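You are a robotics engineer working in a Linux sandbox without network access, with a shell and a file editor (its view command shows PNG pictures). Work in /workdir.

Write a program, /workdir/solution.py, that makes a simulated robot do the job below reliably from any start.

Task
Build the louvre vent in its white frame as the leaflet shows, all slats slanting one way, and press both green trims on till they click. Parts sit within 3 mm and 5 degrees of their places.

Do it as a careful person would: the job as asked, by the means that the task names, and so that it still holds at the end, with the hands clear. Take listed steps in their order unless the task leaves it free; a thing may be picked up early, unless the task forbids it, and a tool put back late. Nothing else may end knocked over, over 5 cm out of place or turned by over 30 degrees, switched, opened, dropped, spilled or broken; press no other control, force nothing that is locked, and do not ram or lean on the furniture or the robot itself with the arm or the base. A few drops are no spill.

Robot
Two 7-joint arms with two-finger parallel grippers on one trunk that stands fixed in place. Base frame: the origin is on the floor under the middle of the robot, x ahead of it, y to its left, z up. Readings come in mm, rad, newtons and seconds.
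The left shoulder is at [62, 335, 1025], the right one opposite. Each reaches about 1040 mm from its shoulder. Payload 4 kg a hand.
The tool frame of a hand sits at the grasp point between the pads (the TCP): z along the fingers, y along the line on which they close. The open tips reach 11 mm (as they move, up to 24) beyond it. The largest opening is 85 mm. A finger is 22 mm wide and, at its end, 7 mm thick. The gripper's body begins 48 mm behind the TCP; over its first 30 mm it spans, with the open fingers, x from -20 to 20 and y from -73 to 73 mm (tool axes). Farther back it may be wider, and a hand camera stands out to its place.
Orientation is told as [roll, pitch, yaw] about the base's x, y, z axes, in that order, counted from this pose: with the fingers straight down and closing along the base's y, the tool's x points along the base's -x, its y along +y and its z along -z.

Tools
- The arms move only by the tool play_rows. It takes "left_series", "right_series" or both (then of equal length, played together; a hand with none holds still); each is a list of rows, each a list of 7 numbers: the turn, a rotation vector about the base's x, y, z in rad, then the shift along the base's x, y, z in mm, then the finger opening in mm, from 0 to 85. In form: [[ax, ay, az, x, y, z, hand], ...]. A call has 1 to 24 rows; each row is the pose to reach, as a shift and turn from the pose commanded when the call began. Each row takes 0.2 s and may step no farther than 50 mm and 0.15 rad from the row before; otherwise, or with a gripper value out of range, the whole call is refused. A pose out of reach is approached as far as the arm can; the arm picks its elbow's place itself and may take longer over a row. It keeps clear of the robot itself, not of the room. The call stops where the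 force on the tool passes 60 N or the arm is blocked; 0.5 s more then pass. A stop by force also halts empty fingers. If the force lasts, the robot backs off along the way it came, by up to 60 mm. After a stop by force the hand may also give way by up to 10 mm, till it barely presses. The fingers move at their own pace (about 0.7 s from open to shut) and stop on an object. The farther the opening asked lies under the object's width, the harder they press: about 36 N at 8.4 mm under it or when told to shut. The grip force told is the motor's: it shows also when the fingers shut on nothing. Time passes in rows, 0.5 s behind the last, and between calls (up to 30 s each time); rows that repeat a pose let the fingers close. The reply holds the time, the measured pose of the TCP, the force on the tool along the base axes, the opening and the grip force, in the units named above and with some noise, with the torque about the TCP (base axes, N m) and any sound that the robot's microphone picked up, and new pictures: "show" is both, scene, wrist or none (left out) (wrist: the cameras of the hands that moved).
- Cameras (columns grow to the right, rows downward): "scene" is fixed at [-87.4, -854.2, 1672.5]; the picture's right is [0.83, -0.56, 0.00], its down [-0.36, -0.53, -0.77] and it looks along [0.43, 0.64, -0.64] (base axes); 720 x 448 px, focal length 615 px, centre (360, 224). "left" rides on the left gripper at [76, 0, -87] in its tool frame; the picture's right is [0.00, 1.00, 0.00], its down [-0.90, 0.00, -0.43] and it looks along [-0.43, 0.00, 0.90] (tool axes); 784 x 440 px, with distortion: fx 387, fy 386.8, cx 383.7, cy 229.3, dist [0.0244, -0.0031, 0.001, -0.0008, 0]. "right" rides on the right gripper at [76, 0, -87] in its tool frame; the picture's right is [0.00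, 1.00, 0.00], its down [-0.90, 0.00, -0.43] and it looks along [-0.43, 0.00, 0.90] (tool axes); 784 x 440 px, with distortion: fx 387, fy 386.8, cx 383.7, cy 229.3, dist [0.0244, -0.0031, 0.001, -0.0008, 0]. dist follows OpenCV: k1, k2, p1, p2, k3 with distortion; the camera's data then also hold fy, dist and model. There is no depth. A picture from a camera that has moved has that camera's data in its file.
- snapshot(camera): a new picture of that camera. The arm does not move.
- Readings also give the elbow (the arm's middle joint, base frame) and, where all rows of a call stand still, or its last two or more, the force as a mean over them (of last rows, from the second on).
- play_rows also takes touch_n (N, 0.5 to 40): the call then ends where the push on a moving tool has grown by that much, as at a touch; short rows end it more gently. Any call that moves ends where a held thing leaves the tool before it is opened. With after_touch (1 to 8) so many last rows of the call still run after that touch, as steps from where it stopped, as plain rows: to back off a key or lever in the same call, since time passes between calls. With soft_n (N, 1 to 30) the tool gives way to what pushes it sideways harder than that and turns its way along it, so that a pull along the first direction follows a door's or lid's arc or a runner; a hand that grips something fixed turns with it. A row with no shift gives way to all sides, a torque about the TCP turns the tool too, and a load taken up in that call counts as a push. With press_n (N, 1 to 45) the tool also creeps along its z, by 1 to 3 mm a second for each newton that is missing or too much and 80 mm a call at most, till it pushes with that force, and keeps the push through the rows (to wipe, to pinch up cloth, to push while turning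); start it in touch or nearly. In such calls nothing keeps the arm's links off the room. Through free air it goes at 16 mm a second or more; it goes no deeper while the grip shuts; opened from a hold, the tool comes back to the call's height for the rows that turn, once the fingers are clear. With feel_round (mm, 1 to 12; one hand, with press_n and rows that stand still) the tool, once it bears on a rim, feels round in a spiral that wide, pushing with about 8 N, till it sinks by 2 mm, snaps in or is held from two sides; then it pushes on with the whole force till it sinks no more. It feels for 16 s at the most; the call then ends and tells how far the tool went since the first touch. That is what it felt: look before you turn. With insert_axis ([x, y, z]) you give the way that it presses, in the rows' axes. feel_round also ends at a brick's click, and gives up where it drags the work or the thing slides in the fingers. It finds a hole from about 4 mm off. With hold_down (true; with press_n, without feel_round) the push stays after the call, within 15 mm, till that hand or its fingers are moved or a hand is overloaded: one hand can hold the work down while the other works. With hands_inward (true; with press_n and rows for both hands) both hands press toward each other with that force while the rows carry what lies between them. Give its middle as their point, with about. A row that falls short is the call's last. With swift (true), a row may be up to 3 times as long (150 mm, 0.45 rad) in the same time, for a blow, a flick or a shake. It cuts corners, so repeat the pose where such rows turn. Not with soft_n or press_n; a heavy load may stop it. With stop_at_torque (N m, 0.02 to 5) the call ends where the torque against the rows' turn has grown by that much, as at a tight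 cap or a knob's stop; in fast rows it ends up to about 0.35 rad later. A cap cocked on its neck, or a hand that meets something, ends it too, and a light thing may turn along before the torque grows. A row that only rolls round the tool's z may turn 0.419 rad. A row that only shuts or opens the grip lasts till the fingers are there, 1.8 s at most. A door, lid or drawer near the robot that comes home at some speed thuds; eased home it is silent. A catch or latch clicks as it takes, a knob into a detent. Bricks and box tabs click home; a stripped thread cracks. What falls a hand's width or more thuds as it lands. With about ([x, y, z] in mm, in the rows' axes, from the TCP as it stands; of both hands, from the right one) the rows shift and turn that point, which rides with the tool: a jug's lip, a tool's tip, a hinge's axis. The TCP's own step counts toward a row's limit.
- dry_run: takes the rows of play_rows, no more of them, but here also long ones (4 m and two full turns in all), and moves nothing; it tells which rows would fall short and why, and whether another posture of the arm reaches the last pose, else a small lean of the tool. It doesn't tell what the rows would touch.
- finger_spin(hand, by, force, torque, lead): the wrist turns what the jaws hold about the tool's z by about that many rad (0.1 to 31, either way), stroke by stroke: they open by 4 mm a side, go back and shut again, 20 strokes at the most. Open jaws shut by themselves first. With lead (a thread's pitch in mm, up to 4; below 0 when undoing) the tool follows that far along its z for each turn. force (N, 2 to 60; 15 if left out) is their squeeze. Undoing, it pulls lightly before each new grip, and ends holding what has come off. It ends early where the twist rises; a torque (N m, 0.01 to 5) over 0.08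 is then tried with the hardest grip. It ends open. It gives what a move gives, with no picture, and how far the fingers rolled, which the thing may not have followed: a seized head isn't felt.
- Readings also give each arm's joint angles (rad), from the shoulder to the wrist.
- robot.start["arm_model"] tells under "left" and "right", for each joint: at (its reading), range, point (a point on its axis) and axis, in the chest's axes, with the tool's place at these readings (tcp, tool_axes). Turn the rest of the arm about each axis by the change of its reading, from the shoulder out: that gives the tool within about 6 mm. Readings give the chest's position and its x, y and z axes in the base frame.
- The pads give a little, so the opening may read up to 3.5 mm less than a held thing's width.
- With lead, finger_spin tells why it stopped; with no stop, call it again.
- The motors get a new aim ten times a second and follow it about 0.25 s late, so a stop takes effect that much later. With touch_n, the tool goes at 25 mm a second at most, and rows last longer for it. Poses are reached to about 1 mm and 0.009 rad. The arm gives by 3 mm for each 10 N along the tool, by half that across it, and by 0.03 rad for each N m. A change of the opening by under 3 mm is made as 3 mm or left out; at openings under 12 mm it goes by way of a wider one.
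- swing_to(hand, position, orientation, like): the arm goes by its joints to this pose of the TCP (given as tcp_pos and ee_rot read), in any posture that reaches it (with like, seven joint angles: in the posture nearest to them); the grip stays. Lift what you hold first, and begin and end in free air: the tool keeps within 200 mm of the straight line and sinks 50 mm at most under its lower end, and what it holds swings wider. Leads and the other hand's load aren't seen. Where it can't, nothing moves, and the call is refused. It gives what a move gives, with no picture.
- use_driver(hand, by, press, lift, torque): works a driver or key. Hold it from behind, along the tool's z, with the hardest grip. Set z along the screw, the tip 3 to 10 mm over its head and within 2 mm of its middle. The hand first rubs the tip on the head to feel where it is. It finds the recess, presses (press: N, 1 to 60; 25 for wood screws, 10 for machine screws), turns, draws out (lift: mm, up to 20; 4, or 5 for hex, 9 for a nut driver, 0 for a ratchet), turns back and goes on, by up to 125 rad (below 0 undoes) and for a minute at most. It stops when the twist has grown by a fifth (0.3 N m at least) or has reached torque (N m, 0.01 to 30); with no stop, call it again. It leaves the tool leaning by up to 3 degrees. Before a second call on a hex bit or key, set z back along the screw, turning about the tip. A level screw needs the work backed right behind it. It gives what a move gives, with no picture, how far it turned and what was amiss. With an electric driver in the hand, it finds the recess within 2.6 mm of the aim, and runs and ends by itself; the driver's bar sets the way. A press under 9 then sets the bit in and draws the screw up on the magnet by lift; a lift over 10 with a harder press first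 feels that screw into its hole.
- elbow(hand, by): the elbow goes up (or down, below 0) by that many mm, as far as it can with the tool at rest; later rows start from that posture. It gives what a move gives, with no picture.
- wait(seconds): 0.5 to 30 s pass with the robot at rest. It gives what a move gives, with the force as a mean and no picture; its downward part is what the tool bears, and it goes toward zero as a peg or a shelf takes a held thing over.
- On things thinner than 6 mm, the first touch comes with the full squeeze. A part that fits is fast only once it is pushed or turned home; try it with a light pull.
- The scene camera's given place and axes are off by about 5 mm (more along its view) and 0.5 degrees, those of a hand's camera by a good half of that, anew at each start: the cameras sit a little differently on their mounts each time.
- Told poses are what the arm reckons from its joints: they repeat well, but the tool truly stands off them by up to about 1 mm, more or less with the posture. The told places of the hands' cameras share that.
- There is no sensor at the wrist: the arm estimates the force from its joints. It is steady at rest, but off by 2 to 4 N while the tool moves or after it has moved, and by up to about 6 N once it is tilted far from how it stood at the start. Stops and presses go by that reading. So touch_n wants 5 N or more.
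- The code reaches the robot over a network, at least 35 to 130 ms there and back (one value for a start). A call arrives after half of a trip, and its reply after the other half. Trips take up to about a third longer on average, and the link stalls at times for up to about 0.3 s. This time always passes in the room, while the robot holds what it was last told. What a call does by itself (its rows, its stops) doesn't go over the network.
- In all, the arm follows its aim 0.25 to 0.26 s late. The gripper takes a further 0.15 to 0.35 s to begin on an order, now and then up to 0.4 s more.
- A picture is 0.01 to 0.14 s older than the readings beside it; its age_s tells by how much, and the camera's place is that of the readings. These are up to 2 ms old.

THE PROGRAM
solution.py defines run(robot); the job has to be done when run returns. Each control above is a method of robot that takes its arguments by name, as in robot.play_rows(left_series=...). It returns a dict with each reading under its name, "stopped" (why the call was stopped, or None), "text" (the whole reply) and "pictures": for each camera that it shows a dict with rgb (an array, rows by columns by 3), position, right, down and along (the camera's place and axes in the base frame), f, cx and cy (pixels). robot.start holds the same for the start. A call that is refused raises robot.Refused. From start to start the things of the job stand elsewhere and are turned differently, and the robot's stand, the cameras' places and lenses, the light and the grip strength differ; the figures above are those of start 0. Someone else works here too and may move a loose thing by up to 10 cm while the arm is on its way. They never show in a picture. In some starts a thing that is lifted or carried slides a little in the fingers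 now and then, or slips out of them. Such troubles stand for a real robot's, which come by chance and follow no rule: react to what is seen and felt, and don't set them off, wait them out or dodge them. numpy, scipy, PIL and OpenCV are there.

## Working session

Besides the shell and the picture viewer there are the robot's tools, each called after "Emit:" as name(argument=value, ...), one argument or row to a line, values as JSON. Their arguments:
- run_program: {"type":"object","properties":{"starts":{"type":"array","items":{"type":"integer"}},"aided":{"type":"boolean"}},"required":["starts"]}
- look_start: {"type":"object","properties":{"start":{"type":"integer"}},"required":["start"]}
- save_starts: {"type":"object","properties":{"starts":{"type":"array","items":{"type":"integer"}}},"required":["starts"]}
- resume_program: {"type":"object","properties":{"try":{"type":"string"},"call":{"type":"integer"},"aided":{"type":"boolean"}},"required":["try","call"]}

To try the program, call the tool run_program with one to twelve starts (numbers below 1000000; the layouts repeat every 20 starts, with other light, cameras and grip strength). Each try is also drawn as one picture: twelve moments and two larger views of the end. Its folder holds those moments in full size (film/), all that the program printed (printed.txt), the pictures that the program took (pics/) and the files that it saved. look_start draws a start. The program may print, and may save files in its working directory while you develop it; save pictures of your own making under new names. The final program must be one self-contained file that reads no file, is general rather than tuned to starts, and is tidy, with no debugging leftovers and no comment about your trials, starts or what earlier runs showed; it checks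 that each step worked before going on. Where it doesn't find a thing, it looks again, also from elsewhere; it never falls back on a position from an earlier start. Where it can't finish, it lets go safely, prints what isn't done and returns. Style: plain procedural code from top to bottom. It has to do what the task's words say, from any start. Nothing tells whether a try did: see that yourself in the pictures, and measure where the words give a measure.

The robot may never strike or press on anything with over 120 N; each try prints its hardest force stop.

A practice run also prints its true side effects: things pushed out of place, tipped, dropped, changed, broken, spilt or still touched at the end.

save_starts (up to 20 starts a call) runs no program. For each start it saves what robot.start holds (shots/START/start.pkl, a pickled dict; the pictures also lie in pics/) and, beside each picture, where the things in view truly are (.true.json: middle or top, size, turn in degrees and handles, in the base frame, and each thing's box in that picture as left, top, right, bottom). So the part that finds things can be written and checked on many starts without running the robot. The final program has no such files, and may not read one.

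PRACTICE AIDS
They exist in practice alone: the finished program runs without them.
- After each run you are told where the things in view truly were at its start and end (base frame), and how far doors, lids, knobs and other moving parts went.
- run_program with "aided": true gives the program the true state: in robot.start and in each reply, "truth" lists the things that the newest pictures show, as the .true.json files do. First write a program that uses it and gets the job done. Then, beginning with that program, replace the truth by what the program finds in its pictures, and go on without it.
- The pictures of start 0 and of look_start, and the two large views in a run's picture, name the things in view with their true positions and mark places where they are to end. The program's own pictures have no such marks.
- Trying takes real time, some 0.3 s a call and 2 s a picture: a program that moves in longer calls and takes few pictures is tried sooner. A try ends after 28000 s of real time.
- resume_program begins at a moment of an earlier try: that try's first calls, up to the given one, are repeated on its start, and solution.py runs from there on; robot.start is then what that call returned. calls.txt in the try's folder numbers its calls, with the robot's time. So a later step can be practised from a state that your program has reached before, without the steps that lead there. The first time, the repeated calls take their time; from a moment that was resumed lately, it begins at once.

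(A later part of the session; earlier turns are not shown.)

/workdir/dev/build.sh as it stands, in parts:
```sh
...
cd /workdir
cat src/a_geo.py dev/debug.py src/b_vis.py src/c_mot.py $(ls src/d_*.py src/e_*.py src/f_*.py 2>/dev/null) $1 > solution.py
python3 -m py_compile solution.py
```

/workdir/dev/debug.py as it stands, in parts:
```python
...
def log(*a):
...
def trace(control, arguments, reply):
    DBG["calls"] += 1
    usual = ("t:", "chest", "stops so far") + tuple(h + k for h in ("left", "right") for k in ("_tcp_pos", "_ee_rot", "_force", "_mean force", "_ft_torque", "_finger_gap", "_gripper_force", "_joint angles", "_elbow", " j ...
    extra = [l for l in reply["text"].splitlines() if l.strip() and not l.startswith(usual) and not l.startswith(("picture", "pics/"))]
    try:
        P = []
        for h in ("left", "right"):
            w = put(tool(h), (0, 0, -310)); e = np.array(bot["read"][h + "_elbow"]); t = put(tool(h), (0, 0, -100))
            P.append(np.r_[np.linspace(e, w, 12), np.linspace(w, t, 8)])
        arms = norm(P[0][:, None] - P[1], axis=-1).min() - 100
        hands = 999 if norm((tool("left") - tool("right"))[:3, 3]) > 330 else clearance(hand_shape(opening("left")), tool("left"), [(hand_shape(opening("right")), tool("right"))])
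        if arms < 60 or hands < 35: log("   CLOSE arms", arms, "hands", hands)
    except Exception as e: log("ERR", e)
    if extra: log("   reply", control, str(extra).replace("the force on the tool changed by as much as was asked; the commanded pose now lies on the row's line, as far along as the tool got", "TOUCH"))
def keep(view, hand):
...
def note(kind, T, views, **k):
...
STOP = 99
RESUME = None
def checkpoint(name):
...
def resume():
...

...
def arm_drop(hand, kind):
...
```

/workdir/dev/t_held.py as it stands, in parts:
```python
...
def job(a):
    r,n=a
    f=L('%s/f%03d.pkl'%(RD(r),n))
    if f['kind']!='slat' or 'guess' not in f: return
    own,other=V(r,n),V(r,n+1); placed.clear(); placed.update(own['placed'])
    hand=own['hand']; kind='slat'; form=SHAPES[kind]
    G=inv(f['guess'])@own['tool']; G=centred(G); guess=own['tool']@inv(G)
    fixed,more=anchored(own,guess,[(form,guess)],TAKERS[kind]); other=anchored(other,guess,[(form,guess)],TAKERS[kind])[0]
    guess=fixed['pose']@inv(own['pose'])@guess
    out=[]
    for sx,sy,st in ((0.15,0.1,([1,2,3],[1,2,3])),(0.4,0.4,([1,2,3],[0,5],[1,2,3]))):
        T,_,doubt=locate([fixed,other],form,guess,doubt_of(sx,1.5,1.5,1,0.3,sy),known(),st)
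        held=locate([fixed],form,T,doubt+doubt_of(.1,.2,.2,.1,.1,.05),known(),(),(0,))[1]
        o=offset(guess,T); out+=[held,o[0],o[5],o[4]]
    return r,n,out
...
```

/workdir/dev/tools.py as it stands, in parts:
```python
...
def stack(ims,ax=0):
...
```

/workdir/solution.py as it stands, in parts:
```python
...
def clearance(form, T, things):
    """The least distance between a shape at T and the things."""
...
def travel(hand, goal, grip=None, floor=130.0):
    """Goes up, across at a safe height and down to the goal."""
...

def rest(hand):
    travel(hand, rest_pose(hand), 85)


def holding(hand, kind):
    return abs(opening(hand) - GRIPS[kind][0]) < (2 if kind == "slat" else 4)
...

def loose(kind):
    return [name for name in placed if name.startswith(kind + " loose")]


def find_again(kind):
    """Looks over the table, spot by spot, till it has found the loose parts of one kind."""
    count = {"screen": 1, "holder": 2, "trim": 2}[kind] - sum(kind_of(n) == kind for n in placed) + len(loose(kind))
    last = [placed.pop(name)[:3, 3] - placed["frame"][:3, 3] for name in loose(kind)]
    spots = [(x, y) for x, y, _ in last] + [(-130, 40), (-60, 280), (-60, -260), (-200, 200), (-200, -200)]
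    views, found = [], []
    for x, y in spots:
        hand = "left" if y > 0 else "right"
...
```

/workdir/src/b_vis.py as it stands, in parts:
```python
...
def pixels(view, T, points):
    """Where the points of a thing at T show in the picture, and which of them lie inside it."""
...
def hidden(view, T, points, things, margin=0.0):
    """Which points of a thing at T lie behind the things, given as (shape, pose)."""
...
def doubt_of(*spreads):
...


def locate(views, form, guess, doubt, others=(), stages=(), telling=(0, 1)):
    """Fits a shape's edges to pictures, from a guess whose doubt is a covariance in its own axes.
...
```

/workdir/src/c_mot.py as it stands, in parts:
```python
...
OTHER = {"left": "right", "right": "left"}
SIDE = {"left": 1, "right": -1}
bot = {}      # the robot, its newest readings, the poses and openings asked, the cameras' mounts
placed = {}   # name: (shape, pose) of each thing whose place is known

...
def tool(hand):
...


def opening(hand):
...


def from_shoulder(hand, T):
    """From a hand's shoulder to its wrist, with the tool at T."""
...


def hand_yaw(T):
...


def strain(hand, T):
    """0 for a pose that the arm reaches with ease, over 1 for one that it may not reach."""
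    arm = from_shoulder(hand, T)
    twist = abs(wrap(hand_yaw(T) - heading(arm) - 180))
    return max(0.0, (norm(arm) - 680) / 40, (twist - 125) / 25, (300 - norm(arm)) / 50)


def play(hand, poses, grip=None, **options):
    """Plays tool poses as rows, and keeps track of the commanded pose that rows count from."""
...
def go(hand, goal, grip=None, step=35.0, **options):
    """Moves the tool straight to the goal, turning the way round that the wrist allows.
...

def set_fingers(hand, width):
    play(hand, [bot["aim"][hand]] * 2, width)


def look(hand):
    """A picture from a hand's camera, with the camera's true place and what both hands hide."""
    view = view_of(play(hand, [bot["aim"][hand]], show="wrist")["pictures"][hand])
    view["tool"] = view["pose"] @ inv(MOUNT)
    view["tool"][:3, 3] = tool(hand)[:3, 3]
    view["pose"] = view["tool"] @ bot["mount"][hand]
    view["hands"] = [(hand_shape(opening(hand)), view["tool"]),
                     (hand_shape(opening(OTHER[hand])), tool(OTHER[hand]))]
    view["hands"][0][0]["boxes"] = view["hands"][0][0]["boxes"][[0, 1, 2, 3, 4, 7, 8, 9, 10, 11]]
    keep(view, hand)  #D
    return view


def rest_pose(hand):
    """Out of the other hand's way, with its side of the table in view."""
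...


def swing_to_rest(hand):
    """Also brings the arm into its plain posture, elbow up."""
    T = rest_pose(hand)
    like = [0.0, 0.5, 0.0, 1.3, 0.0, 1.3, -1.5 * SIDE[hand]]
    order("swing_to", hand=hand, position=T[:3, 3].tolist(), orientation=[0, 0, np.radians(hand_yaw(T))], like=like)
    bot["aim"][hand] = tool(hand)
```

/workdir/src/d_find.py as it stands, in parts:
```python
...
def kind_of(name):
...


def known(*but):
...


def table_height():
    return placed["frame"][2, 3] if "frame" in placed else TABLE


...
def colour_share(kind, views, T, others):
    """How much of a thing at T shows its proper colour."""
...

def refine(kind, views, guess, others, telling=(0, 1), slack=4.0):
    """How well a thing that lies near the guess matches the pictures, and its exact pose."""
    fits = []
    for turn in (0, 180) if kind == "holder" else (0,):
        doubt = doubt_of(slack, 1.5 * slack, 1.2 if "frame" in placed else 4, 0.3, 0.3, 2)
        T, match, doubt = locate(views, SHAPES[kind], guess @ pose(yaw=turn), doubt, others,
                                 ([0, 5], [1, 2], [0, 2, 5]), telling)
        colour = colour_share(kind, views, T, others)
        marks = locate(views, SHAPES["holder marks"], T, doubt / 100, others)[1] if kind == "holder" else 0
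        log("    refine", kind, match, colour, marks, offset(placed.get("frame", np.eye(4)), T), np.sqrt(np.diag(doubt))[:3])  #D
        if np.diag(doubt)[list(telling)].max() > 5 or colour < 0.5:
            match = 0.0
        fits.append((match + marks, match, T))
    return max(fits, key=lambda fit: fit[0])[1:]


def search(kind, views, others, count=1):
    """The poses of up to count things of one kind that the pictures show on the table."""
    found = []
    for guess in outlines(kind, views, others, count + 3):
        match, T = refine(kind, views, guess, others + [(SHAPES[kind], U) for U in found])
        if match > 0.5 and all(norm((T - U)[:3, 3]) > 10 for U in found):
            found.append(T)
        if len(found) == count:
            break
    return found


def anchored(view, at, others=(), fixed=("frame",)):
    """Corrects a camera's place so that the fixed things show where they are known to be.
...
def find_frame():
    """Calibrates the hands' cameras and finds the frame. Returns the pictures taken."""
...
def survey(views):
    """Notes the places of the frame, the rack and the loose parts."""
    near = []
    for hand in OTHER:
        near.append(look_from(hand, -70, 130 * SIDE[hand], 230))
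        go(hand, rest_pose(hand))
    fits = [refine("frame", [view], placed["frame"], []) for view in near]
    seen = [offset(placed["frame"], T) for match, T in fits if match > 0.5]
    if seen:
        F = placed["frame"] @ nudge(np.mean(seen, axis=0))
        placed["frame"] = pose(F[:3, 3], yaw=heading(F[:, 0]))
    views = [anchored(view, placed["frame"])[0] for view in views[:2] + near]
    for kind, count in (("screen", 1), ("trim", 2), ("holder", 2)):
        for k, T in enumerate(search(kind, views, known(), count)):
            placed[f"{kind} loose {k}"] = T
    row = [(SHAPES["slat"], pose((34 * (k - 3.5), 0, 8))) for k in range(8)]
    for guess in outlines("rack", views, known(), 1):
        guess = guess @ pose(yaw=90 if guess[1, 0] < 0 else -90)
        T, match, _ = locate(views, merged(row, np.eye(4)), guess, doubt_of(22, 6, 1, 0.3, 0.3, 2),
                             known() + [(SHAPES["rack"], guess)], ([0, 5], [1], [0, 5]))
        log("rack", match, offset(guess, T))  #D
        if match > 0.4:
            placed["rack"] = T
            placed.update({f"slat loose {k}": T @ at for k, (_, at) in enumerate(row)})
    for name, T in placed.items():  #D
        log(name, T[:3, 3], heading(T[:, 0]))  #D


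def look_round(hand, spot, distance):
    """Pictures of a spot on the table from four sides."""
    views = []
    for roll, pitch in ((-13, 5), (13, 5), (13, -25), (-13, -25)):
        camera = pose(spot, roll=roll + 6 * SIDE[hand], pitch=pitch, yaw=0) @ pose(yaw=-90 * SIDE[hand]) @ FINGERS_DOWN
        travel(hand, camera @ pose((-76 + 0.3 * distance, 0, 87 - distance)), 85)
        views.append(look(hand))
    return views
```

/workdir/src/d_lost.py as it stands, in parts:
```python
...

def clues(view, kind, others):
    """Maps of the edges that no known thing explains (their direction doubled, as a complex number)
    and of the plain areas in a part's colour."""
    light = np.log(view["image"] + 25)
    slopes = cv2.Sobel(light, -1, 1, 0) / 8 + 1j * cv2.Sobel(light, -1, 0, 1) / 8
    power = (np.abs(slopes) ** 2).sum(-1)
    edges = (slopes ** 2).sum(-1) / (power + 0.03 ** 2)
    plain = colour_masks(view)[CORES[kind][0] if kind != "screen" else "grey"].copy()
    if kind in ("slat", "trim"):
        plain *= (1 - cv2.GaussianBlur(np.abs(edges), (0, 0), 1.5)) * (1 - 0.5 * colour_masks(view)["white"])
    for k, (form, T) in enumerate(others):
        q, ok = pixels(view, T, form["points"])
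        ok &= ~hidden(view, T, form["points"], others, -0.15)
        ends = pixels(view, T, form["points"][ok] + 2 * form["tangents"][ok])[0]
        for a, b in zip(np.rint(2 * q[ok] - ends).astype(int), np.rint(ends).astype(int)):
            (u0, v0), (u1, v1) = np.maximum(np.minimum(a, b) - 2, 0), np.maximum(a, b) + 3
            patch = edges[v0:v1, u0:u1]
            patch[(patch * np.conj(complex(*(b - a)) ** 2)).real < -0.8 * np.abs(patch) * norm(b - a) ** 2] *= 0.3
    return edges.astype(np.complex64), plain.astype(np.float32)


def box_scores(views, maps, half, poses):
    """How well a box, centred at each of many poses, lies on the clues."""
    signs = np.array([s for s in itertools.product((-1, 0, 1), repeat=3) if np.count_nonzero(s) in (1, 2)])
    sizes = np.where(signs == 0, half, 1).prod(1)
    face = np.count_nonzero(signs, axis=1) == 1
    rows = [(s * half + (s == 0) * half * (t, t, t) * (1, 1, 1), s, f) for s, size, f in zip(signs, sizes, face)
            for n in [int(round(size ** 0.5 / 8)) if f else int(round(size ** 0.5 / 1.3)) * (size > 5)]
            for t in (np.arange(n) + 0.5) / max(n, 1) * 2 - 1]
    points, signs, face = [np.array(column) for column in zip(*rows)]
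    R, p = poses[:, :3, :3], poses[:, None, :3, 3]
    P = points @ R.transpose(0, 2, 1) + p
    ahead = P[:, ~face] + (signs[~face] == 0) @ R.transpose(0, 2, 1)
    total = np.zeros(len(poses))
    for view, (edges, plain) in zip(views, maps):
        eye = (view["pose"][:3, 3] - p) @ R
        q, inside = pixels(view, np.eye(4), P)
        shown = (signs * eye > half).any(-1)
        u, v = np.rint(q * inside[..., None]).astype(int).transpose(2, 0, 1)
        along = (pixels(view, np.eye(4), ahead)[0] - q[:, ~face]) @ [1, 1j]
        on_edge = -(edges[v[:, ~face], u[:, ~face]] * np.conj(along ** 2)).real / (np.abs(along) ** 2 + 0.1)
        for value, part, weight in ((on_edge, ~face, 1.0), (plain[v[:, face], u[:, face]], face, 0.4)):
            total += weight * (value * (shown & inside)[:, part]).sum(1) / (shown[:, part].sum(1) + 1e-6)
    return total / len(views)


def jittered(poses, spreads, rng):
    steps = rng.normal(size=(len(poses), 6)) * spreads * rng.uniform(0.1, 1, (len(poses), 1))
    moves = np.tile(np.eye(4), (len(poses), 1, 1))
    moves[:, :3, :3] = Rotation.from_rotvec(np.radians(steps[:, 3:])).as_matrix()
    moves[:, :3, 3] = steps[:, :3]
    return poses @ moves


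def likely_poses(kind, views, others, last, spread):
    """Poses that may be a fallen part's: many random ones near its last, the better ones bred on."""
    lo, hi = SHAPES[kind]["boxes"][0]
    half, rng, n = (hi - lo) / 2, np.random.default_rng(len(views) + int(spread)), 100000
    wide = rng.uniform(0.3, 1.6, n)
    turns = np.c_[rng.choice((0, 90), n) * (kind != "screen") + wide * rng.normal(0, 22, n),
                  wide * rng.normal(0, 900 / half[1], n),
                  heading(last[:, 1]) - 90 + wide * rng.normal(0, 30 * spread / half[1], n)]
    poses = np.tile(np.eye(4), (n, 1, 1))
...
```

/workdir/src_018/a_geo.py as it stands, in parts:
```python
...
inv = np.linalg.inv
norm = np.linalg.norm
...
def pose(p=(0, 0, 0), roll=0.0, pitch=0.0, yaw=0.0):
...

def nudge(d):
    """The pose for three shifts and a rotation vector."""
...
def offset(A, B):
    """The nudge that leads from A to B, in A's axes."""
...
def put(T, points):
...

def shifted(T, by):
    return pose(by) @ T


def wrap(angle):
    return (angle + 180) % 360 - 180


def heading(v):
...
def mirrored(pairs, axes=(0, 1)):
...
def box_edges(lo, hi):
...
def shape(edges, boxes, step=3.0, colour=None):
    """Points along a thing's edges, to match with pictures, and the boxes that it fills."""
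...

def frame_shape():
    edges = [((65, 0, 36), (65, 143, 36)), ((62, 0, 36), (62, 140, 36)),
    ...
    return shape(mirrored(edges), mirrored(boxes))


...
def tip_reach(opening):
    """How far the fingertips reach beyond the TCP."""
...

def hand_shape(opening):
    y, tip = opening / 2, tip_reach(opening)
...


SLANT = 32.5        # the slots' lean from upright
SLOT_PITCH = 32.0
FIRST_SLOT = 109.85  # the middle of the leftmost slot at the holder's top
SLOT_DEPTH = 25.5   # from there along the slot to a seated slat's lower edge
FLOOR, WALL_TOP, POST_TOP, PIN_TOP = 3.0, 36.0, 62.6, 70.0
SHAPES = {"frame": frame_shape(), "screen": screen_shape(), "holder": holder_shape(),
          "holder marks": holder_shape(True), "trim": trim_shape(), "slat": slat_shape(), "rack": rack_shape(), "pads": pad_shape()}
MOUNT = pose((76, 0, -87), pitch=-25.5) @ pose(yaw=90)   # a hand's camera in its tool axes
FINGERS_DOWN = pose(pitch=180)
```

View /workdir/m0.png

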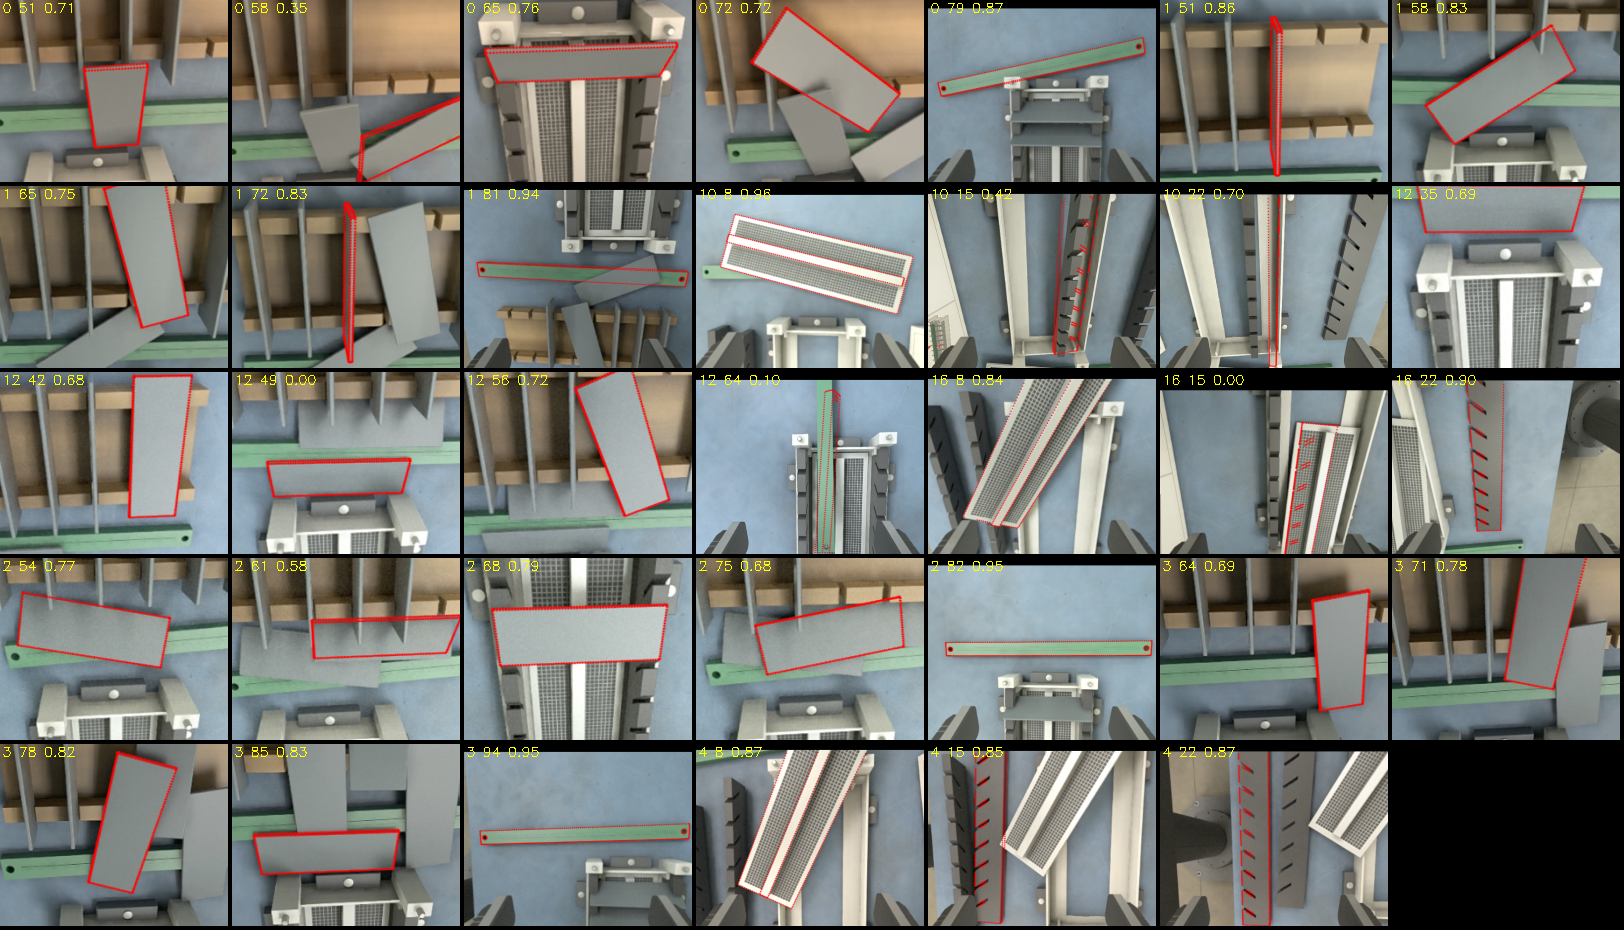

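```bash
cd /workdir && grep "^10 15\|^10 22\|^12 49\|^12 64\|^16 15\|^0 58" /tmp/o.txt | grep "bred\|fallen [st]" | cut -c1-130; grep bred /tmp/o.txt | awk '{printf "%s/%s:%s ", $1,$2,$4}'; echo; grep -A7 "STEP holder near" runs/019_start10/log.txt | cut -c1-150;  grep "drop\|reply" runs/019_start10/log.txt | cut -c1-150
```

```text
0 58     bred [0.5  0.5  0.5  0.49 0.48 0.45]
0 58     fallen slat 0.57 0.00 0.02 [  59.62 -292.44   11.03   -1.35  -84.27    0.94]
0 58     fallen slat 0.64 0.00 0.02 [  59.1  -312.84   11.      5.84  -81.52   -4.88]
0 58     fallen slat 0.56 0.00 0.06 [  58.62 -269.13   17.65    7.8   -80.31   -5.82]
0 58     fallen slat 0.35 0.00 0.53 [ -76.2  -210.7    54.16   47.76  -87.57   93.16]
12 49     bred [0.69 0.69 0.68 0.68 0.68 0.67]
12 49     fallen slat 0.90 0.00 0.00 [   3.5  -161.46    1.1    53.8   -53.87   77.26]
12 49     fallen slat 0.90 0.00 0.00 [   3.5  -161.46    1.09   53.8   -53.88   77.26]
10 15     bred [0.68 0.67 0.67 0.67 0.67 0.66]
12 64     bred [0.4  0.36 0.26 0.22 0.21 0.2 ]
12 64     fallen trim 0.10 0.00 0.69 [-27.14  57.49  38.1   87.96  -0.4  152.87]
12 64     fallen trim 0.08 0.00 0.53 [-27.64 104.38  37.5  101.36   1.37 136.22]
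12 64     fallen trim 0.08 0.00 0.43 [-33.63  97.63  53.51  77.31  10.45 142.14]
12 64     fallen trim 0.05 0.00 0.28 [-46.63  90.52  49.27 109.09  -7.03 118.19]
10 22     bred [0.68 0.68 0.68 0.68 0.67 0.66]
16 15     bred [0.75 0.75 0.73 0.71 0.69 0.68]
1/51:[0.72 0/51:[0.86 1/58:[0.93 0/58:[0.5 1/65:[0.96 0/65:[0.77 1/72:[0.7 0/72:[1. 1/81:[0.75 0/79:[0.95 12/35:[0.88 10/8:[1.26 12/42:[0.96 12/49:[0.69 10/15:[0.68 12/56:[0.99 12/64:[0.4 10/22:[0.68 16/8:[0.84 2/54:[0.85 2/61:[0.54 2/68:[0.7 16/15:[0.75 2/75:[0.72 16/22:[0.98 2/82:[1.01 3/64:[0.91 4/8:[0.84 3/71:[0.91 3/78:[0.88 3/85:[0.88 4/15:[0.83 3/94:[0.99 4/22:[0.95 
[51 112] STEP holder near
[51 112]   plan holder loose 1 3.13 right yaw -89.95 -89.98 [ 0.   0.  58.3] clear 59.52
[54 122]     refine holder 0.97 0.97 1.00 [-156.54    2.19    0.1     0.02    0.19    0.05] [0.24 0.31 0.6 ]
[54 122]     refine holder 0.91 0.97 0.00 [-156.53   -4.63    0.11   -0.29    0.08 -179.95] [0.24 0.32 0.58]
[54 122]   near look holder loose 1 0.97 [-0.88 -0.46  0.31 -0.01  0.    0.02]
[56 124]   still there 0.90 0.97 [ 0.26 -0.17  0.29  0.05  0.05 -0.06]
[58 127]   still there 0.89 0.97 [ 0.32 -0.79  0.08 -0.08  0.06 -0.08]
[58 127]   at grip [-0.21 -0.31 -0.17  0.1  -0.13  0.25]
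[18 59] drop at 10
[21 64]    reply play_rows ['INJECTED DROP']
[38 93] drop at 11
[41 99]    reply play_rows ['INJECTED DROP']
[43 102]    reply play_rows ['right hand out of reach, approached as far as the arm can: row 7 (row 7: joint 6 at its end (1 is at the shoulder); shor
[44 103]    reply play_rows ['right hand out of reach, approached as far as the arm can: row 1 (row 1: joint 6 at its end (1 is at the shoulder); shor
[59 128] drop at 11
[62 134]    reply play_rows ['INJECTED DROP']
```

```bash
cd /workdir && python3 dev/off.py 019_start12 0.5 64-67 49-52
```

```text
(no output)
```

View /workdir/m0.png

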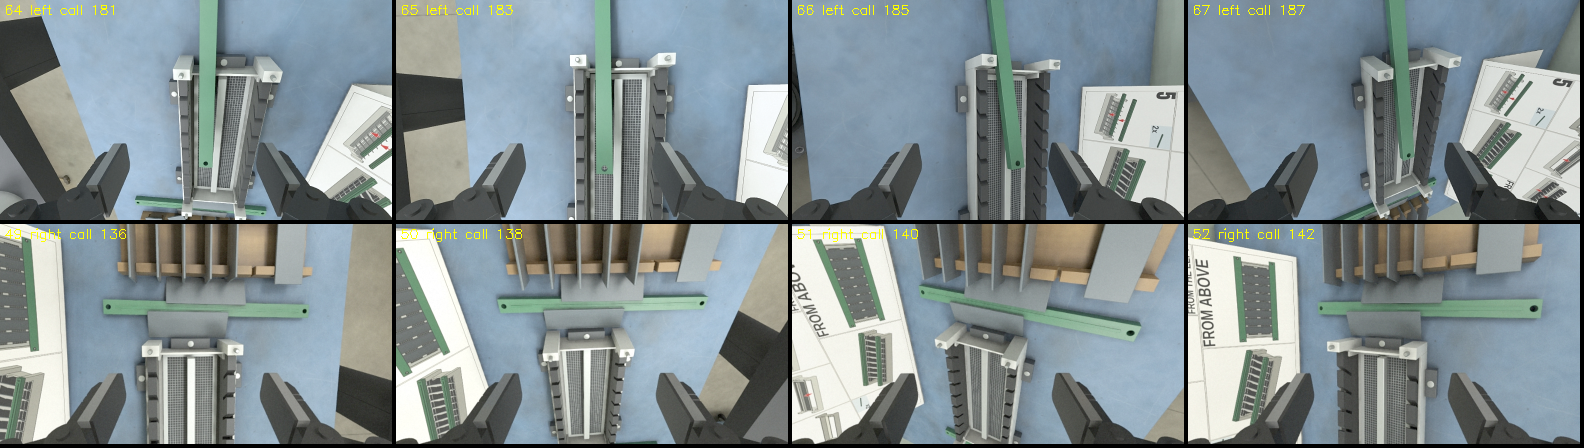

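```bash
cd /workdir && python3 - <<'E'
# ---- geometry
s=open('src/a_geo.py').read()
s=s.replace('''def frame_shape():''','''def skin(form):
    """Points all over the boxes that a thing fills."""
    if "skin" not in form:
        points = []
        for (lo, hi), axis in itertools.product(form["boxes"], range(3)):
            ticks = [np.linspace(a, b, 2 if k == axis else int((b - a) / 3) + 2) for k, (a, b) in enumerate(zip(lo, hi))]
            points.append(np.stack(np.meshgrid(*ticks), -1).reshape(-1, 3))
        form["skin"] = np.concatenate(points)
    return form["skin"]


def within(form, T, points, margin):
    """Which of the points lie in a thing at T, deeper than the margin."""
    P = put(inv(T), points)[:, None]
    return ((P > form["boxes"][:, 0] + margin) & (P < form["boxes"][:, 1] - margin)).all(2).any(1)


def frame_shape():''')
s=s.replace('''def shifted(T, by):
    return pose(by) @ T
''','''def shifted(T, by):
    return pose(by) @ T


def raised(T, by):
    return T @ pose((0, 0, by))
''')
a=s.index("def hand_shape"); b=s.index("SLANT = 32.5")
s=s[:a]+'''def hand_boxes(opening):
    """One half of a hand: four boxes of the finger, then the body, the wrist and the camera."""
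    y, tip = opening / 2, tip_reach(opening)
    return np.array([((-11, y, tip - 38), (11, y + 7, tip)), ((-8, y, tip - 20), (8, y + 12, tip - 6)),
                     ((-13, y, tip - 40), (13, y + 18, tip - 20)), ((-14, y + 2, tip - 62), (14, y + 33, tip - 40)),
                     ((-20, 0, -100), (20, 73, -48)), ((-45, 0, -330), (45, 45, -100)),
                     ((45, 0, -170), (100, 30, -100))])


def hand_shape(opening, boxes=7):
    return shape([], mirrored(list(hand_boxes(opening)[:boxes]), (1,)))


'''+s[b:]
open('src/a_geo.py','w').write(s)

# ---- motion
s=open('src/c_mot.py').read()
s=s.replace('''    return max(0.0, (norm(arm) - 680) / 40, (twist - 125) / 25, (300 - norm(arm)) / 50)''','''    length = norm(arm)
    dip = np.arccos(np.clip((length ** 2 + 314 ** 2 - 421 ** 2) / (628 * length), -1, 1)) - np.arcsin(arm[2] / length)
    forearm = np.r_[arm[:2] / norm(arm[:2]) * np.cos(dip), -np.sin(dip)]
    bend = np.degrees(np.arccos(np.clip(forearm @ T[:3, 2], -1, 1)))
    return max(0.0, (length - 680) / 40, (300 - length) / 50, (twist - 125) / 25, (bend - 105) / 12)''')
s=s.replace('''    view["hands"] = [(hand_shape(opening(hand)), view["tool"]),
                     (hand_shape(opening(OTHER[hand])), tool(OTHER[hand]))]
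    view["hands"][0][0]["boxes"] = view["hands"][0][0]["boxes"][[0, 1, 2, 3, 4, 7, 8, 9, 10, 11]]
''','''    view["hands"] = [(hand_shape(opening(hand), 5), view["tool"]),
                     (hand_shape(opening(OTHER[hand])), tool(OTHER[hand]))]
''')
s=s.replace('''def set_fingers(hand, width):''','''def travel(hand, goal, grip=None):
    """Goes up, across at a safe height and down to the goal."""
    here = bot["aim"][hand]
    if norm(offset(here, goal)) < 2 and grip in (None, bot["grip"][hand]):
        return True
    height = max(table_height() + 130, min(here[2, 3], goal[2, 3]))
    for T in (here, goal):
        if T[2, 3] < height - 3 and not go(hand, shifted(T, (0, 0, height - T[2, 3])), grip):
            return False
    return go(hand, goal, grip)


def set_fingers(hand, width):''')
s=s.replace('''def swing_to_rest(hand):''','''def rest(hand):
    travel(hand, rest_pose(hand), 85)


def swing_to_rest(hand):''')
open('src/c_mot.py','w').write(s)

# ---- finding
s=open('src/d_find.py').read()
s=s[:s.index("\n\ndef look_round")]
a=s.index("def refine("); b=s.index("def search(")
s=s[:a]+'''def own_axes(T):
    """The numbers of a part's axes (three shifts, three turns) in the order across, along, up."""
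    return np.array([0, 1, 2, 3, 4, 5] if abs(T[2, 2]) > abs(T[2, 0]) else [2, 1, 0, 5, 4, 3])


def refine(kind, views, guess, others, telling=(0, 1)):
    """How well a thing that lies near the guess matches the pictures, and its exact pose."""
    fits, axes = [], own_axes(guess)
    for turn in (0, 180) if kind == "holder" and guess[2, 2] > 0.99 else (0,):
        doubt = doubt_of(*np.array([4, 6, 1.2 if "frame" in placed else 4, 0.3, 0.3, 2])[axes])
        T, match, doubt = locate(views, SHAPES[kind], guess @ pose(yaw=turn), doubt, others,
                                 (axes[[0, 5]], axes[[1, 2]], axes[[0, 2, 5]]), axes[list(telling)])
        colour = colour_share(kind, views, T, others)
        log("    refine", kind, match, colour, slots_match(kind, views, T, others), offset(placed.get("frame", np.eye(4)), T), np.sqrt(np.diag(doubt))[:3])  #D
        if np.diag(doubt)[axes[list(telling)]].max() > 5 or colour < 0.5:
            match = 0.0
        fits.append((match + slots_match(kind, views, T, others), match, T))
    return max(fits, key=lambda fit: fit[0])[1:]


'''+s[b:]
s=s.replace('''def own_axes(T):''','''def slots_match(kind, views, T, others):
    """For a holder, how well its slots' slant matches the pictures."""
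    if kind != "holder":
        return 0.0
    return locate(views, SHAPES["holder marks"], T, doubt_of(*[0.03] * 6), others)[1]


def own_axes(T):''')
s=s.replace('''def table_height():''','''def loose(kind):
    return [name for name in placed if name.startswith(kind + " loose")]


def note_loose(kind, T):
    name = next(name for k in itertools.count() if (name := f"{kind} loose {k}") not in placed)
    placed[name] = T
    return name


def table_height():''')
s=s.replace('''        for k, T in enumerate(search(kind, views, known(), count)):
            placed[f"{kind} loose {k}"] = T''','''        for T in search(kind, views, known(), count):
            note_loose(kind, T)''')
s=s.replace('''            placed.update({f"slat loose {k}": T @ at for k, (_, at) in enumerate(row)})''','''            for _, at in row:
                note_loose("slat", T @ at)''')
open('src/d_find.py','w').write(s)

s=open('src/d_lost.py').read()
a=s.index("    for k, (form, T) in enumerate(others):"); b=s.index("def box_scores")
s=s[:a]+'''    for form, T in others:
        outline = shape([edge for box in form["boxes"] for edge in box_edges(*box)], [])
        q, ok = pixels(view, T, outline["points"])
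        ok[ok] = ~hidden(view, T, outline["points"][ok], others, -0.15)
        ends = pixels(view, T, (outline["points"] + 2 * outline["tangents"])[ok])[0]
        for a, b in zip(np.rint(2 * q[ok] - ends).astype(int), np.rint(ends).astype(int)):
            (u0, v0), (u1, v1) = np.maximum(np.minimum(a, b) - 2, 0), np.maximum(a, b) + 3
            patch = edges[v0:v1, u0:u1]
            patch[(patch * np.conj(complex(*(b - a)) ** 2)).real < -0.8 * np.abs(patch) * norm(b - a) ** 2] *= 0.3
    return edges.astype(np.complex64), plain.astype(np.float32)


'''+s[b:]
s=s.replace("(t, t, t) * (1, 1, 1)","t").replace("def jittered(poses, spreads, rng):\n    steps = rng.normal(size=(len(poses), 6)) * spreads * rng.uniform","def jittered(poses, spreads):\n    steps = DICE.normal(size=(len(poses), 6)) * spreads * DICE.uniform")
s=s.replace("def clues(view","DICE = np.random.default_rng(0)\n\n\ndef clues(view")
a=s.index("def likely_poses")
s=s[:a]+'''def middle_of(kind):
    return pose(SHAPES[kind]["boxes"][0].mean(0))


def half_size(kind):
    return np.ptp(SHAPES[kind]["boxes"][0], axis=0) / 2


def scattered(kind, last, spread, n=100000):
    """Random poses of the middle of a part that has fallen from its last pose."""
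    half, wide = half_size(kind), DICE.uniform(0.3, 1.6, n)
    turns = np.c_[DICE.choice((0, 90), n) * (kind != "screen") + wide * DICE.normal(0, 22, n),
                  wide * DICE.normal(0, 900 / half[1], n),
                  heading(last[:, 1]) - 90 + wide * DICE.normal(0, 30 * spread / half[1], n)]
    poses = np.tile(np.eye(4), (n, 1, 1))
    poses[:, :3, :3] = Rotation.from_euler("yxz", turns, degrees=True).as_matrix()
    poses[:, :2, 3] = last[:2, 3] + DICE.normal(0, spread, (n, 2))
    poses[:, 2, 3] = table_height() + np.abs(poses[:, 2, :3]) @ half + 55 * DICE.random(n) ** 2
    return poses


def bred(kind, views, others, poses):
    """Varies poses of a part's middle and keeps the better ones, round by round in sharper pictures.

    Returns the best few that differ.
    """
    half, sharp = half_size(kind), [clues(view, kind, others) for view in views]
    swing = np.degrees(1 / np.array([half[1], max(half[0], half[2], 15), half[1]]))
    for blur, count, brood in ((7, 2000, 0), (7, 1200, 8), (6, 800, 12), (5, 500, 16), (4, 300, 20), (3, 200, 30),
                               (2.2, 120, 30), (1.6, 80, 40), (1.2, 60, 50), (1.0, 60, 50)):
        maps = [((blur + 1) / 2 * (cv2.GaussianBlur(e.real, (0, 0), blur) + 1j * cv2.GaussianBlur(e.imag, (0, 0), blur)),
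                 cv2.GaussianBlur(c, (0, 0), blur / 2)) for e, c in sharp]
        spreads = 1.3 * blur * np.r_[1, half[1] / 25, 1, swing]
        family = np.array([poses] + [jittered(poses, spreads) for _ in range(brood)])
        flat = family.reshape(-1, 4, 4)
        scores = np.concatenate([box_scores(views, maps, half, flat[i:i + 1000]) for i in range(0, len(flat), 1000)])
        sunk = table_height() + np.abs(flat[:, 2, :3]) @ half - flat[:, 2, 3]
        scores = (scores - 0.03 * np.maximum(sunk - 1, 0)).reshape(brood + 1, -1)
        ranks = np.argsort(-scores.max(0))[:count]
        poses = family[scores.argmax(0)[ranks], ranks]
    log("    bred", scores.max(0)[ranks][[0, 1, 2, 5, 10, 20]])  #D
    unlike = []
    for T in poses:
        if all(norm((T - U)[:3, 3]) > 5 or abs(T[:3, 0] @ U[:3, 0]) < 0.98 for U in unlike):
            unlike.append(T)
    return unlike[:4]


def settled(kind, views, guess, others):
    """How well a part that lies anyhow near the guess matches the pictures, and its exact pose."""
    length = half_size(kind)[1]
    doubt = doubt_of(1.5, length / 10, 1.5, 90 / length, 2.2, 90 / length)
    T, _, doubt = locate(views, SHAPES[kind], guess, doubt, others, ([1],))
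    T, match, _ = locate(views, SHAPES[kind], T, doubt + doubt_of(0.5, 2, 0.5, 0.3, 0.5, 0.3), others, ([1],), ())
    return match, T


def best_of(kind, views, others, middles, like):
    """The match and the pose of the best of a few candidates for a part's middle.

    Of the ways round that look alike, it takes the one nearest to a given pose.
    """
    solid = np.concatenate([put(T, skin(form)) for form, T in others])
    flips, fits = [pose(), pose(pitch=180), pose(yaw=180), pose(roll=180)], []
    for middle in middles:
        guesses = sorted((middle @ flip @ inv(middle_of(kind)) for flip in flips),
                         key=lambda T: -3 * T[:3, 2] @ like[:3, 2] - T[:3, 1] @ like[:3, 1])
        for guess in guesses[:4 if kind == "holder" else 1]:
            match, T = settled(kind, views, guess, others)
            colour = colour_share(kind, views, T, others)
            clash = within(SHAPES[kind], T, solid, 1.0 if kind == "slat" else 2.5).sum()
            log("    fallen", kind, match, slots_match(kind, views, T, others), colour, clash, offset(placed["frame"], T))  #D
            match *= colour > 0.5 and clash < 100
            fits.append((match + colour + slots_match(kind, views, T, others), match, T))
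    return max(fits, key=lambda fit: fit[0])[1:]


def look_round(spot, distance):
    """Pictures of a spot on the table from four sides."""
    plans = []
    for hand, sideways, back in itertools.product(OTHER, (-6, 4, 14), (-5, 5, 15, 25)):
        stops = [pose(spot, roll=roll - sideways * SIDE[hand], pitch=pitch - back) @ pose(yaw=-90 * SIDE[hand])
                 @ FINGERS_DOWN @ pose((0.4 * distance - 76, 0, 87 - distance))
                 for roll, pitch in ((-12, 14), (12, 14), (12, -14), (-12, -14))]
        cost = sum(5 * strain(hand, T) + norm(from_shoulder(hand, T)) / 400 for T in stops)
        plans.append((cost + (sideways + abs(back)) / 15 + DICE.random(), hand, stops))
    _, hand, stops = min(plans, key=lambda plan: plan[0])
    rest(OTHER[hand])
    views = []
    for T in stops:
        travel(hand, T, 85)
        views.append(anchored(look(hand), placed["frame"])[0])
    return views


def recheck_loose(views, spot):
    """Notes anew the long loose parts near a spot, which a falling one may have moved."""
    for name in loose("screen") + loose("holder") + loose("trim"):
        kind, T = kind_of(name), placed[name]
        if norm(put(T, SHAPES[kind]["points"]) - spot, axis=1).min() < 110:
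            match, U = refine(kind, views, T, known(name), (0,))
            if match > 0.4:
                placed[name] = U
            else:
                mislaid.append((kind, placed.pop(name)))


def find_again(kind, last):
    """Looks for a part where it was last, then round that spot, then all over the table.

    Returns the name under which it is noted, or None.
    """
    ring = [(0, 0), (0, 0), (0, -100), (0, 100), (-100, 0), (80, 0)] if last is not None else []
    spots = [shifted(last, (x, y, 0)) for x, y in ring]
    spots += [placed["frame"] @ pose((x, y, 0), yaw=90 * (abs(y) > 150)) for x, y in
              ((-150, 0), (-40, 260), (-40, -240), (0, 0), (-200, 250), (-200, -250), (-40, 420), (-40, -420))]
    for k, near in enumerate(spots):
        for _ in range(3):
            spot = np.r_[(near @ middle_of(kind))[:2, 3], table_height() + 20]
            views = look_round(spot, 270 if kind == "slat" else 330)
            recheck_loose(views, spot)
            poses = scattered(kind, near @ middle_of(kind), 60 if k else 35)
            match, T = best_of(kind, views, known(), bred(kind, views, known(), poses), pose())
            if match < 0.6 and kind != "slat":
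                match, T = next(((0.6, U) for U in search(kind, views, known())), (match, T))
            log("  FOUND" if match >= 0.55 else "  not found", kind, match, offset(placed["frame"], T), "up", T[2, :3])  #D
            note(kind, T, views)  #D
            if match >= 0.55 and norm((T @ middle_of(kind))[:2, 3] - spot[:2]) < 70:
                return note_loose(kind, T)
            if match < 0.3:
                break
            near = T
    return None
'''
open('src/d_lost.py','w').write(s)
s=open('src/c_mot.py').read()
s=s.replace("placed = {}   # name: (shape, pose) of each thing whose place is known","placed = {}   # name: pose of each thing whose place is known\nmislaid = []  # (kind, last pose) of each part that has to be looked for")
open('src/c_mot.py','w').write(s)
E
cat > src/e_job.py <<'E'


# ---------------------------------------------------------------- taking a part

BITES = {"screen": (12.5,), "holder": (9.5, 9.5), "slat": (16.0, 8.0), "trim": (9.5, 9.5)}   # from the top, a side
ENTRY = {"screen": 33.0, "holder": 33.0, "slat": 27.0, "trim": 6.4}   # from first contact to the seat
HOVER = {"screen": 75.0, "holder": 75.0, "slat": 42.0, "trim": 20.0}
TAKERS = {"screen": ["frame"], "holder": ["frame"], "slat": ["holder far", "holder near"], "trim": ["frame"]}
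CARRY_HEIGHT = 92.0


def face_of(kind, side):
    """The pose of the face that a hand comes from (0: the top, 90 or -90: a side), and its width."""
    lo, hi = SHAPES[kind]["boxes"][-1]
    width, height = (hi - lo)[[2, 0] if side else [0, 2]]
    return raised(pose((lo + hi) / 2, pitch=side), height / 2), width


def grip_at(tips, yaw, bite, width):
    """The tool's pose with the shut fingertips sunk by the bite below a pose."""
    return raised(tips @ pose(yaw=yaw) @ FINGERS_DOWN, bite - tip_reach(width))


def surroundings(T, but=None):
    """Points on the known things near a pose."""
    points = np.concatenate([put(at, skin(form)) for form, at in known(but)])
    return points[norm(points - T[:3, 3], axis=1) < 210]


def room_below(tips, width, gap, points):
    """How far fingers that close from a gap to a width can sink below a pose till the hand touches."""
    across, along, up = put(inv(tips), points).T
    across, along, room = np.abs(across), np.abs(along), np.inf
    for k, (x, y, z) in enumerate(hand_boxes(gap)[:, 1] - (0, 0, tip_reach(gap))):
        below = (along < x + 1.5) & (across < y + 1.5) & (across > (width / 2 - 0.5 if k < 4 else -1))
        lowest = tips[2, 3] - np.abs(tips[2, :2]) @ (y, x) - tips[2, 2] * z
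        room = min(room, -up[below].max(initial=-np.inf) - z, (lowest - table_height()) / tips[2, 2])
    return room


def handover_pose(giver, kind, side):
    """Where a part that is held by a side shows its top to the other hand."""
    x, _, z = placed["frame"][:3, 3]
    T = pose((max(x - 150, 430), 0, z + 160), roll=45 * SIDE[giver]) @ pose(yaw=90)
    return T @ pose(yaw=0 if T[2, 0] * side > 0 else 180) @ inv(middle_of(kind))


def can_hand_over(hand, kind, along):
    return kind != "slat" or (hand == "left" and abs(along) > 14)


def plan_grip(name, goal, variety):
    """The easiest way to take a part as it lies, or None.

    It tells the hand, its pose in the part's axes, the side, the fingers' gap, whether they go down
    to a touch, and which way round the part is to end.
    """
    kind, T = kind_of(name), placed[name]
    points, reach, ways = surroundings(T, name), min(half_size(kind)[1] - 12, 100), []
    for side in (0, 90, -90)[:2 * len(BITES[kind]) - 1]:
        face, width = face_of(kind, side)
        twists = np.arange(-24, 25, 4) if side else (0, -12, 12, -24, 24)
        for along, lean, twist, spare in itertools.product(np.linspace(-reach, reach, 13), range(-30, 31, 10),
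                                                           twists, (12, 6)):
            best_along = 36 if side else 0
            cost = abs(abs(along) - best_along) / 20 + abs(lean) / 8 + abs(twist) / 8 + (12 - spare) / 4 + abs(side) / 20
            if side or kind != "slat" or abs(along) < 28:
                ways.append((cost + variety * DICE.random(), side, face, width, along, lean, twist, spare))
    best = None
    for cost, side, face, width, along, lean, twist, spare in sorted(ways, key=lambda way: way[0]):
        if best and cost + 1.5 > best["cost"]:
            break
        tips = face @ pose((0, along, 0), roll=lean, pitch=twist)
        if (T @ tips)[2, 2] < 0.68:
            continue
        full, slope = BITES[kind][bool(side)], np.sin(np.radians(abs(twist)))
        depth = min(full, SHAPES[kind]["boxes"][-1, 1, 0] * 2) if side else full
        span, low = width * np.cos(np.radians(twist)) + depth * slope, width / 2 * slope
        tips = tips @ pose((np.sign(twist) * depth * slope / 2, 0, -low))
        room = room_below(T @ tips, span, span + spare, points)
        if kind == "screen":
            room = min(room, 15 - (span + spare + 14) / 2 * slope - 11 * np.sin(np.radians(abs(lean))) - low)
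        if room < (1.2 if side else 5):
            continue
        bite = min(full, room if room < 5 else room - 1.5)
        cost += (full - bite) / 4 + 2 * max(0.0, 3 - room)
        for hand, yaw, turn in itertools.product(OTHER, (90, 270), (0,) if side or kind == "holder" else (0, 180)):
            grip, end, extra = grip_at(tips, yaw, bite, span), goal @ pose(yaw=turn), 0.0
            stops = [T @ grip, shifted(T @ grip, (0, 0, 90))]
            if not side:
                stops += [end @ grip, raised(end, HOVER[kind] + 20) @ grip]
                extra = 1000 * (kind == "slat" and hand == "left")
            elif can_hand_over(hand, kind, along):
                stops += [handover_pose(hand, kind, side) @ grip]
            else:
                extra = 6
            extra += 10 * sum(strain(hand, U) for U in stops) + 4 * (1 + stops[0][2, 2])
            extra += sum(norm(from_shoulder(hand, U)) / 400 - 0.3 * SIDE[hand] * U[1, 0] for U in stops[::2])
            if cost + extra < (best["cost"] if best else 60):
                best = {"cost": cost + extra, "hand": hand, "grip": grip, "side": side, "width": span,
                        "gap": span + spare, "touch": room < 5, "end": end}
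                best["dbg"] = np.array([along, lean, twist, spare, room, bite, hand_yaw(T @ grip)])  #D
    log("  plan", name, best and (round(best["cost"], 1), best["hand"], best["side"], best["dbg"]))  #D
    return best


def holding(hand, width):
    return opening(hand) > 1 and abs(opening(hand) - width) < (2 if width < 5 else 5)


def still_there(hand, name):
    """Whether a loose part lies between the open fingers as expected; notes where exactly."""
    kind, T = kind_of(name), placed[name]
    view, axes = look(hand), own_axes(inv(tool(hand)) @ T @ pose(yaw=0)) if 0 else own_axes(T)
    axes = own_axes(inv(tool(hand)) @ T)
    U, match, _ = locate([view], SHAPES[kind], T, doubt_of(1, 1, 1, 0.5, 0.5, 0.5), known(name),
                         (axes[[0, 5]], axes[[1, 2]]), axes[:1])
    colour = colour_share(kind, [view], U, known(name))
    log("  still there", match, colour, offset(T, U))  #D
    if match > 0.6:
        placed[name] = T @ nudge(offset(T, U) * np.isin(range(6), axes[[0, 5]]))
    return match > 0.35 and colour > 0.5


def viewpoint(kind, at):
    """A pose behind a grip from which the camera sees a part's far end, or a slat's face."""
    back = max(75 if kind == "slat" else 95, (table_height() + 110 - at[2, 3]) / -at[2, 2])
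    aside = (0, -35 * np.sign(at[0, 1] - at[2, 1]), -back) if kind == "slat" else (-25, 0, -back)
    return at @ pose(aside)


def close_on(name, plan):
    """Brings the open fingers over a part and shuts them. Returns whether they hold it."""
    hand, grip = plan["hand"], plan["grip"]
    go(hand, raised(placed[name] @ grip, -75), plan["gap"], touch_n=None)
    if go(hand, raised(placed[name] @ grip, -32), step=20) and still_there(hand, name):
        at = placed[name] @ grip
        if plan["touch"]:
            if go(hand, raised(at, -4), touch_n=8):
                go(hand, raised(at, 4), step=0.8, touch_n=5)
        else:
            go(hand, at, touch_n=8)
        log("  at grip", offset(at, tool(hand)), bot["read"][hand + "_force"])  #D
        if offset(at, tool(hand))[2] > -4 and still_there(hand, name):
            set_fingers(hand, 0)
            log("  gap", opening(hand), bot["read"][hand + "_gripper_force"], bot["read"][hand + "_force"])  #D
            if holding(hand, plan["width"]):
                plan["width"], plan["grip"] = opening(hand), inv(placed[name]) @ tool(hand)
                return True
            set_fingers(hand, plan["gap"])
    go(hand, raised(bot["aim"][hand], -75))
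    return False


def pick(name, goal, variety):
    """Takes a loose part. Returns the plan by which it is held, or None."""
    kind = kind_of(name)
    for _ in range(3):
        plan = plan_grip(name, goal, variety)
        if plan is None:
            return None
        hand = plan["hand"]
        if kind == "slat" and placed[name][2, 2] > 0.99:
            travel(OTHER[hand], lookout(OTHER[hand], kind, goal), 85)
        else:
            rest(OTHER[hand])
        travel(hand, viewpoint(kind, placed[name] @ plan["grip"]), max(60, plan["gap"]))
        match, T = refine(kind, [look(hand)], placed[name], known(name), (0,))
        moved = offset(placed[name], T)
        log("  near look", name, match, moved)  #D
        if match < 0.4:
            return None
        placed[name] = T
        if norm(moved) < 6:
            break
    return plan if close_on(name, plan) else None


def lowest_point(kind, T):
    return put(T, SHAPES[kind]["points"])[:, 2].min() - table_height()


def carry(kind, plan, T, height=CARRY_HEIGHT):
    """Moves the held part to a pose, but no lower than a height. Returns whether it is still held."""
    T = shifted(T, (0, 0, max(0.0, height - lowest_point(kind, T))))
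    go(plan["hand"], T @ plan["grip"], step=22)
    return holding(plan["hand"], plan["width"])


def in_hand(plan):
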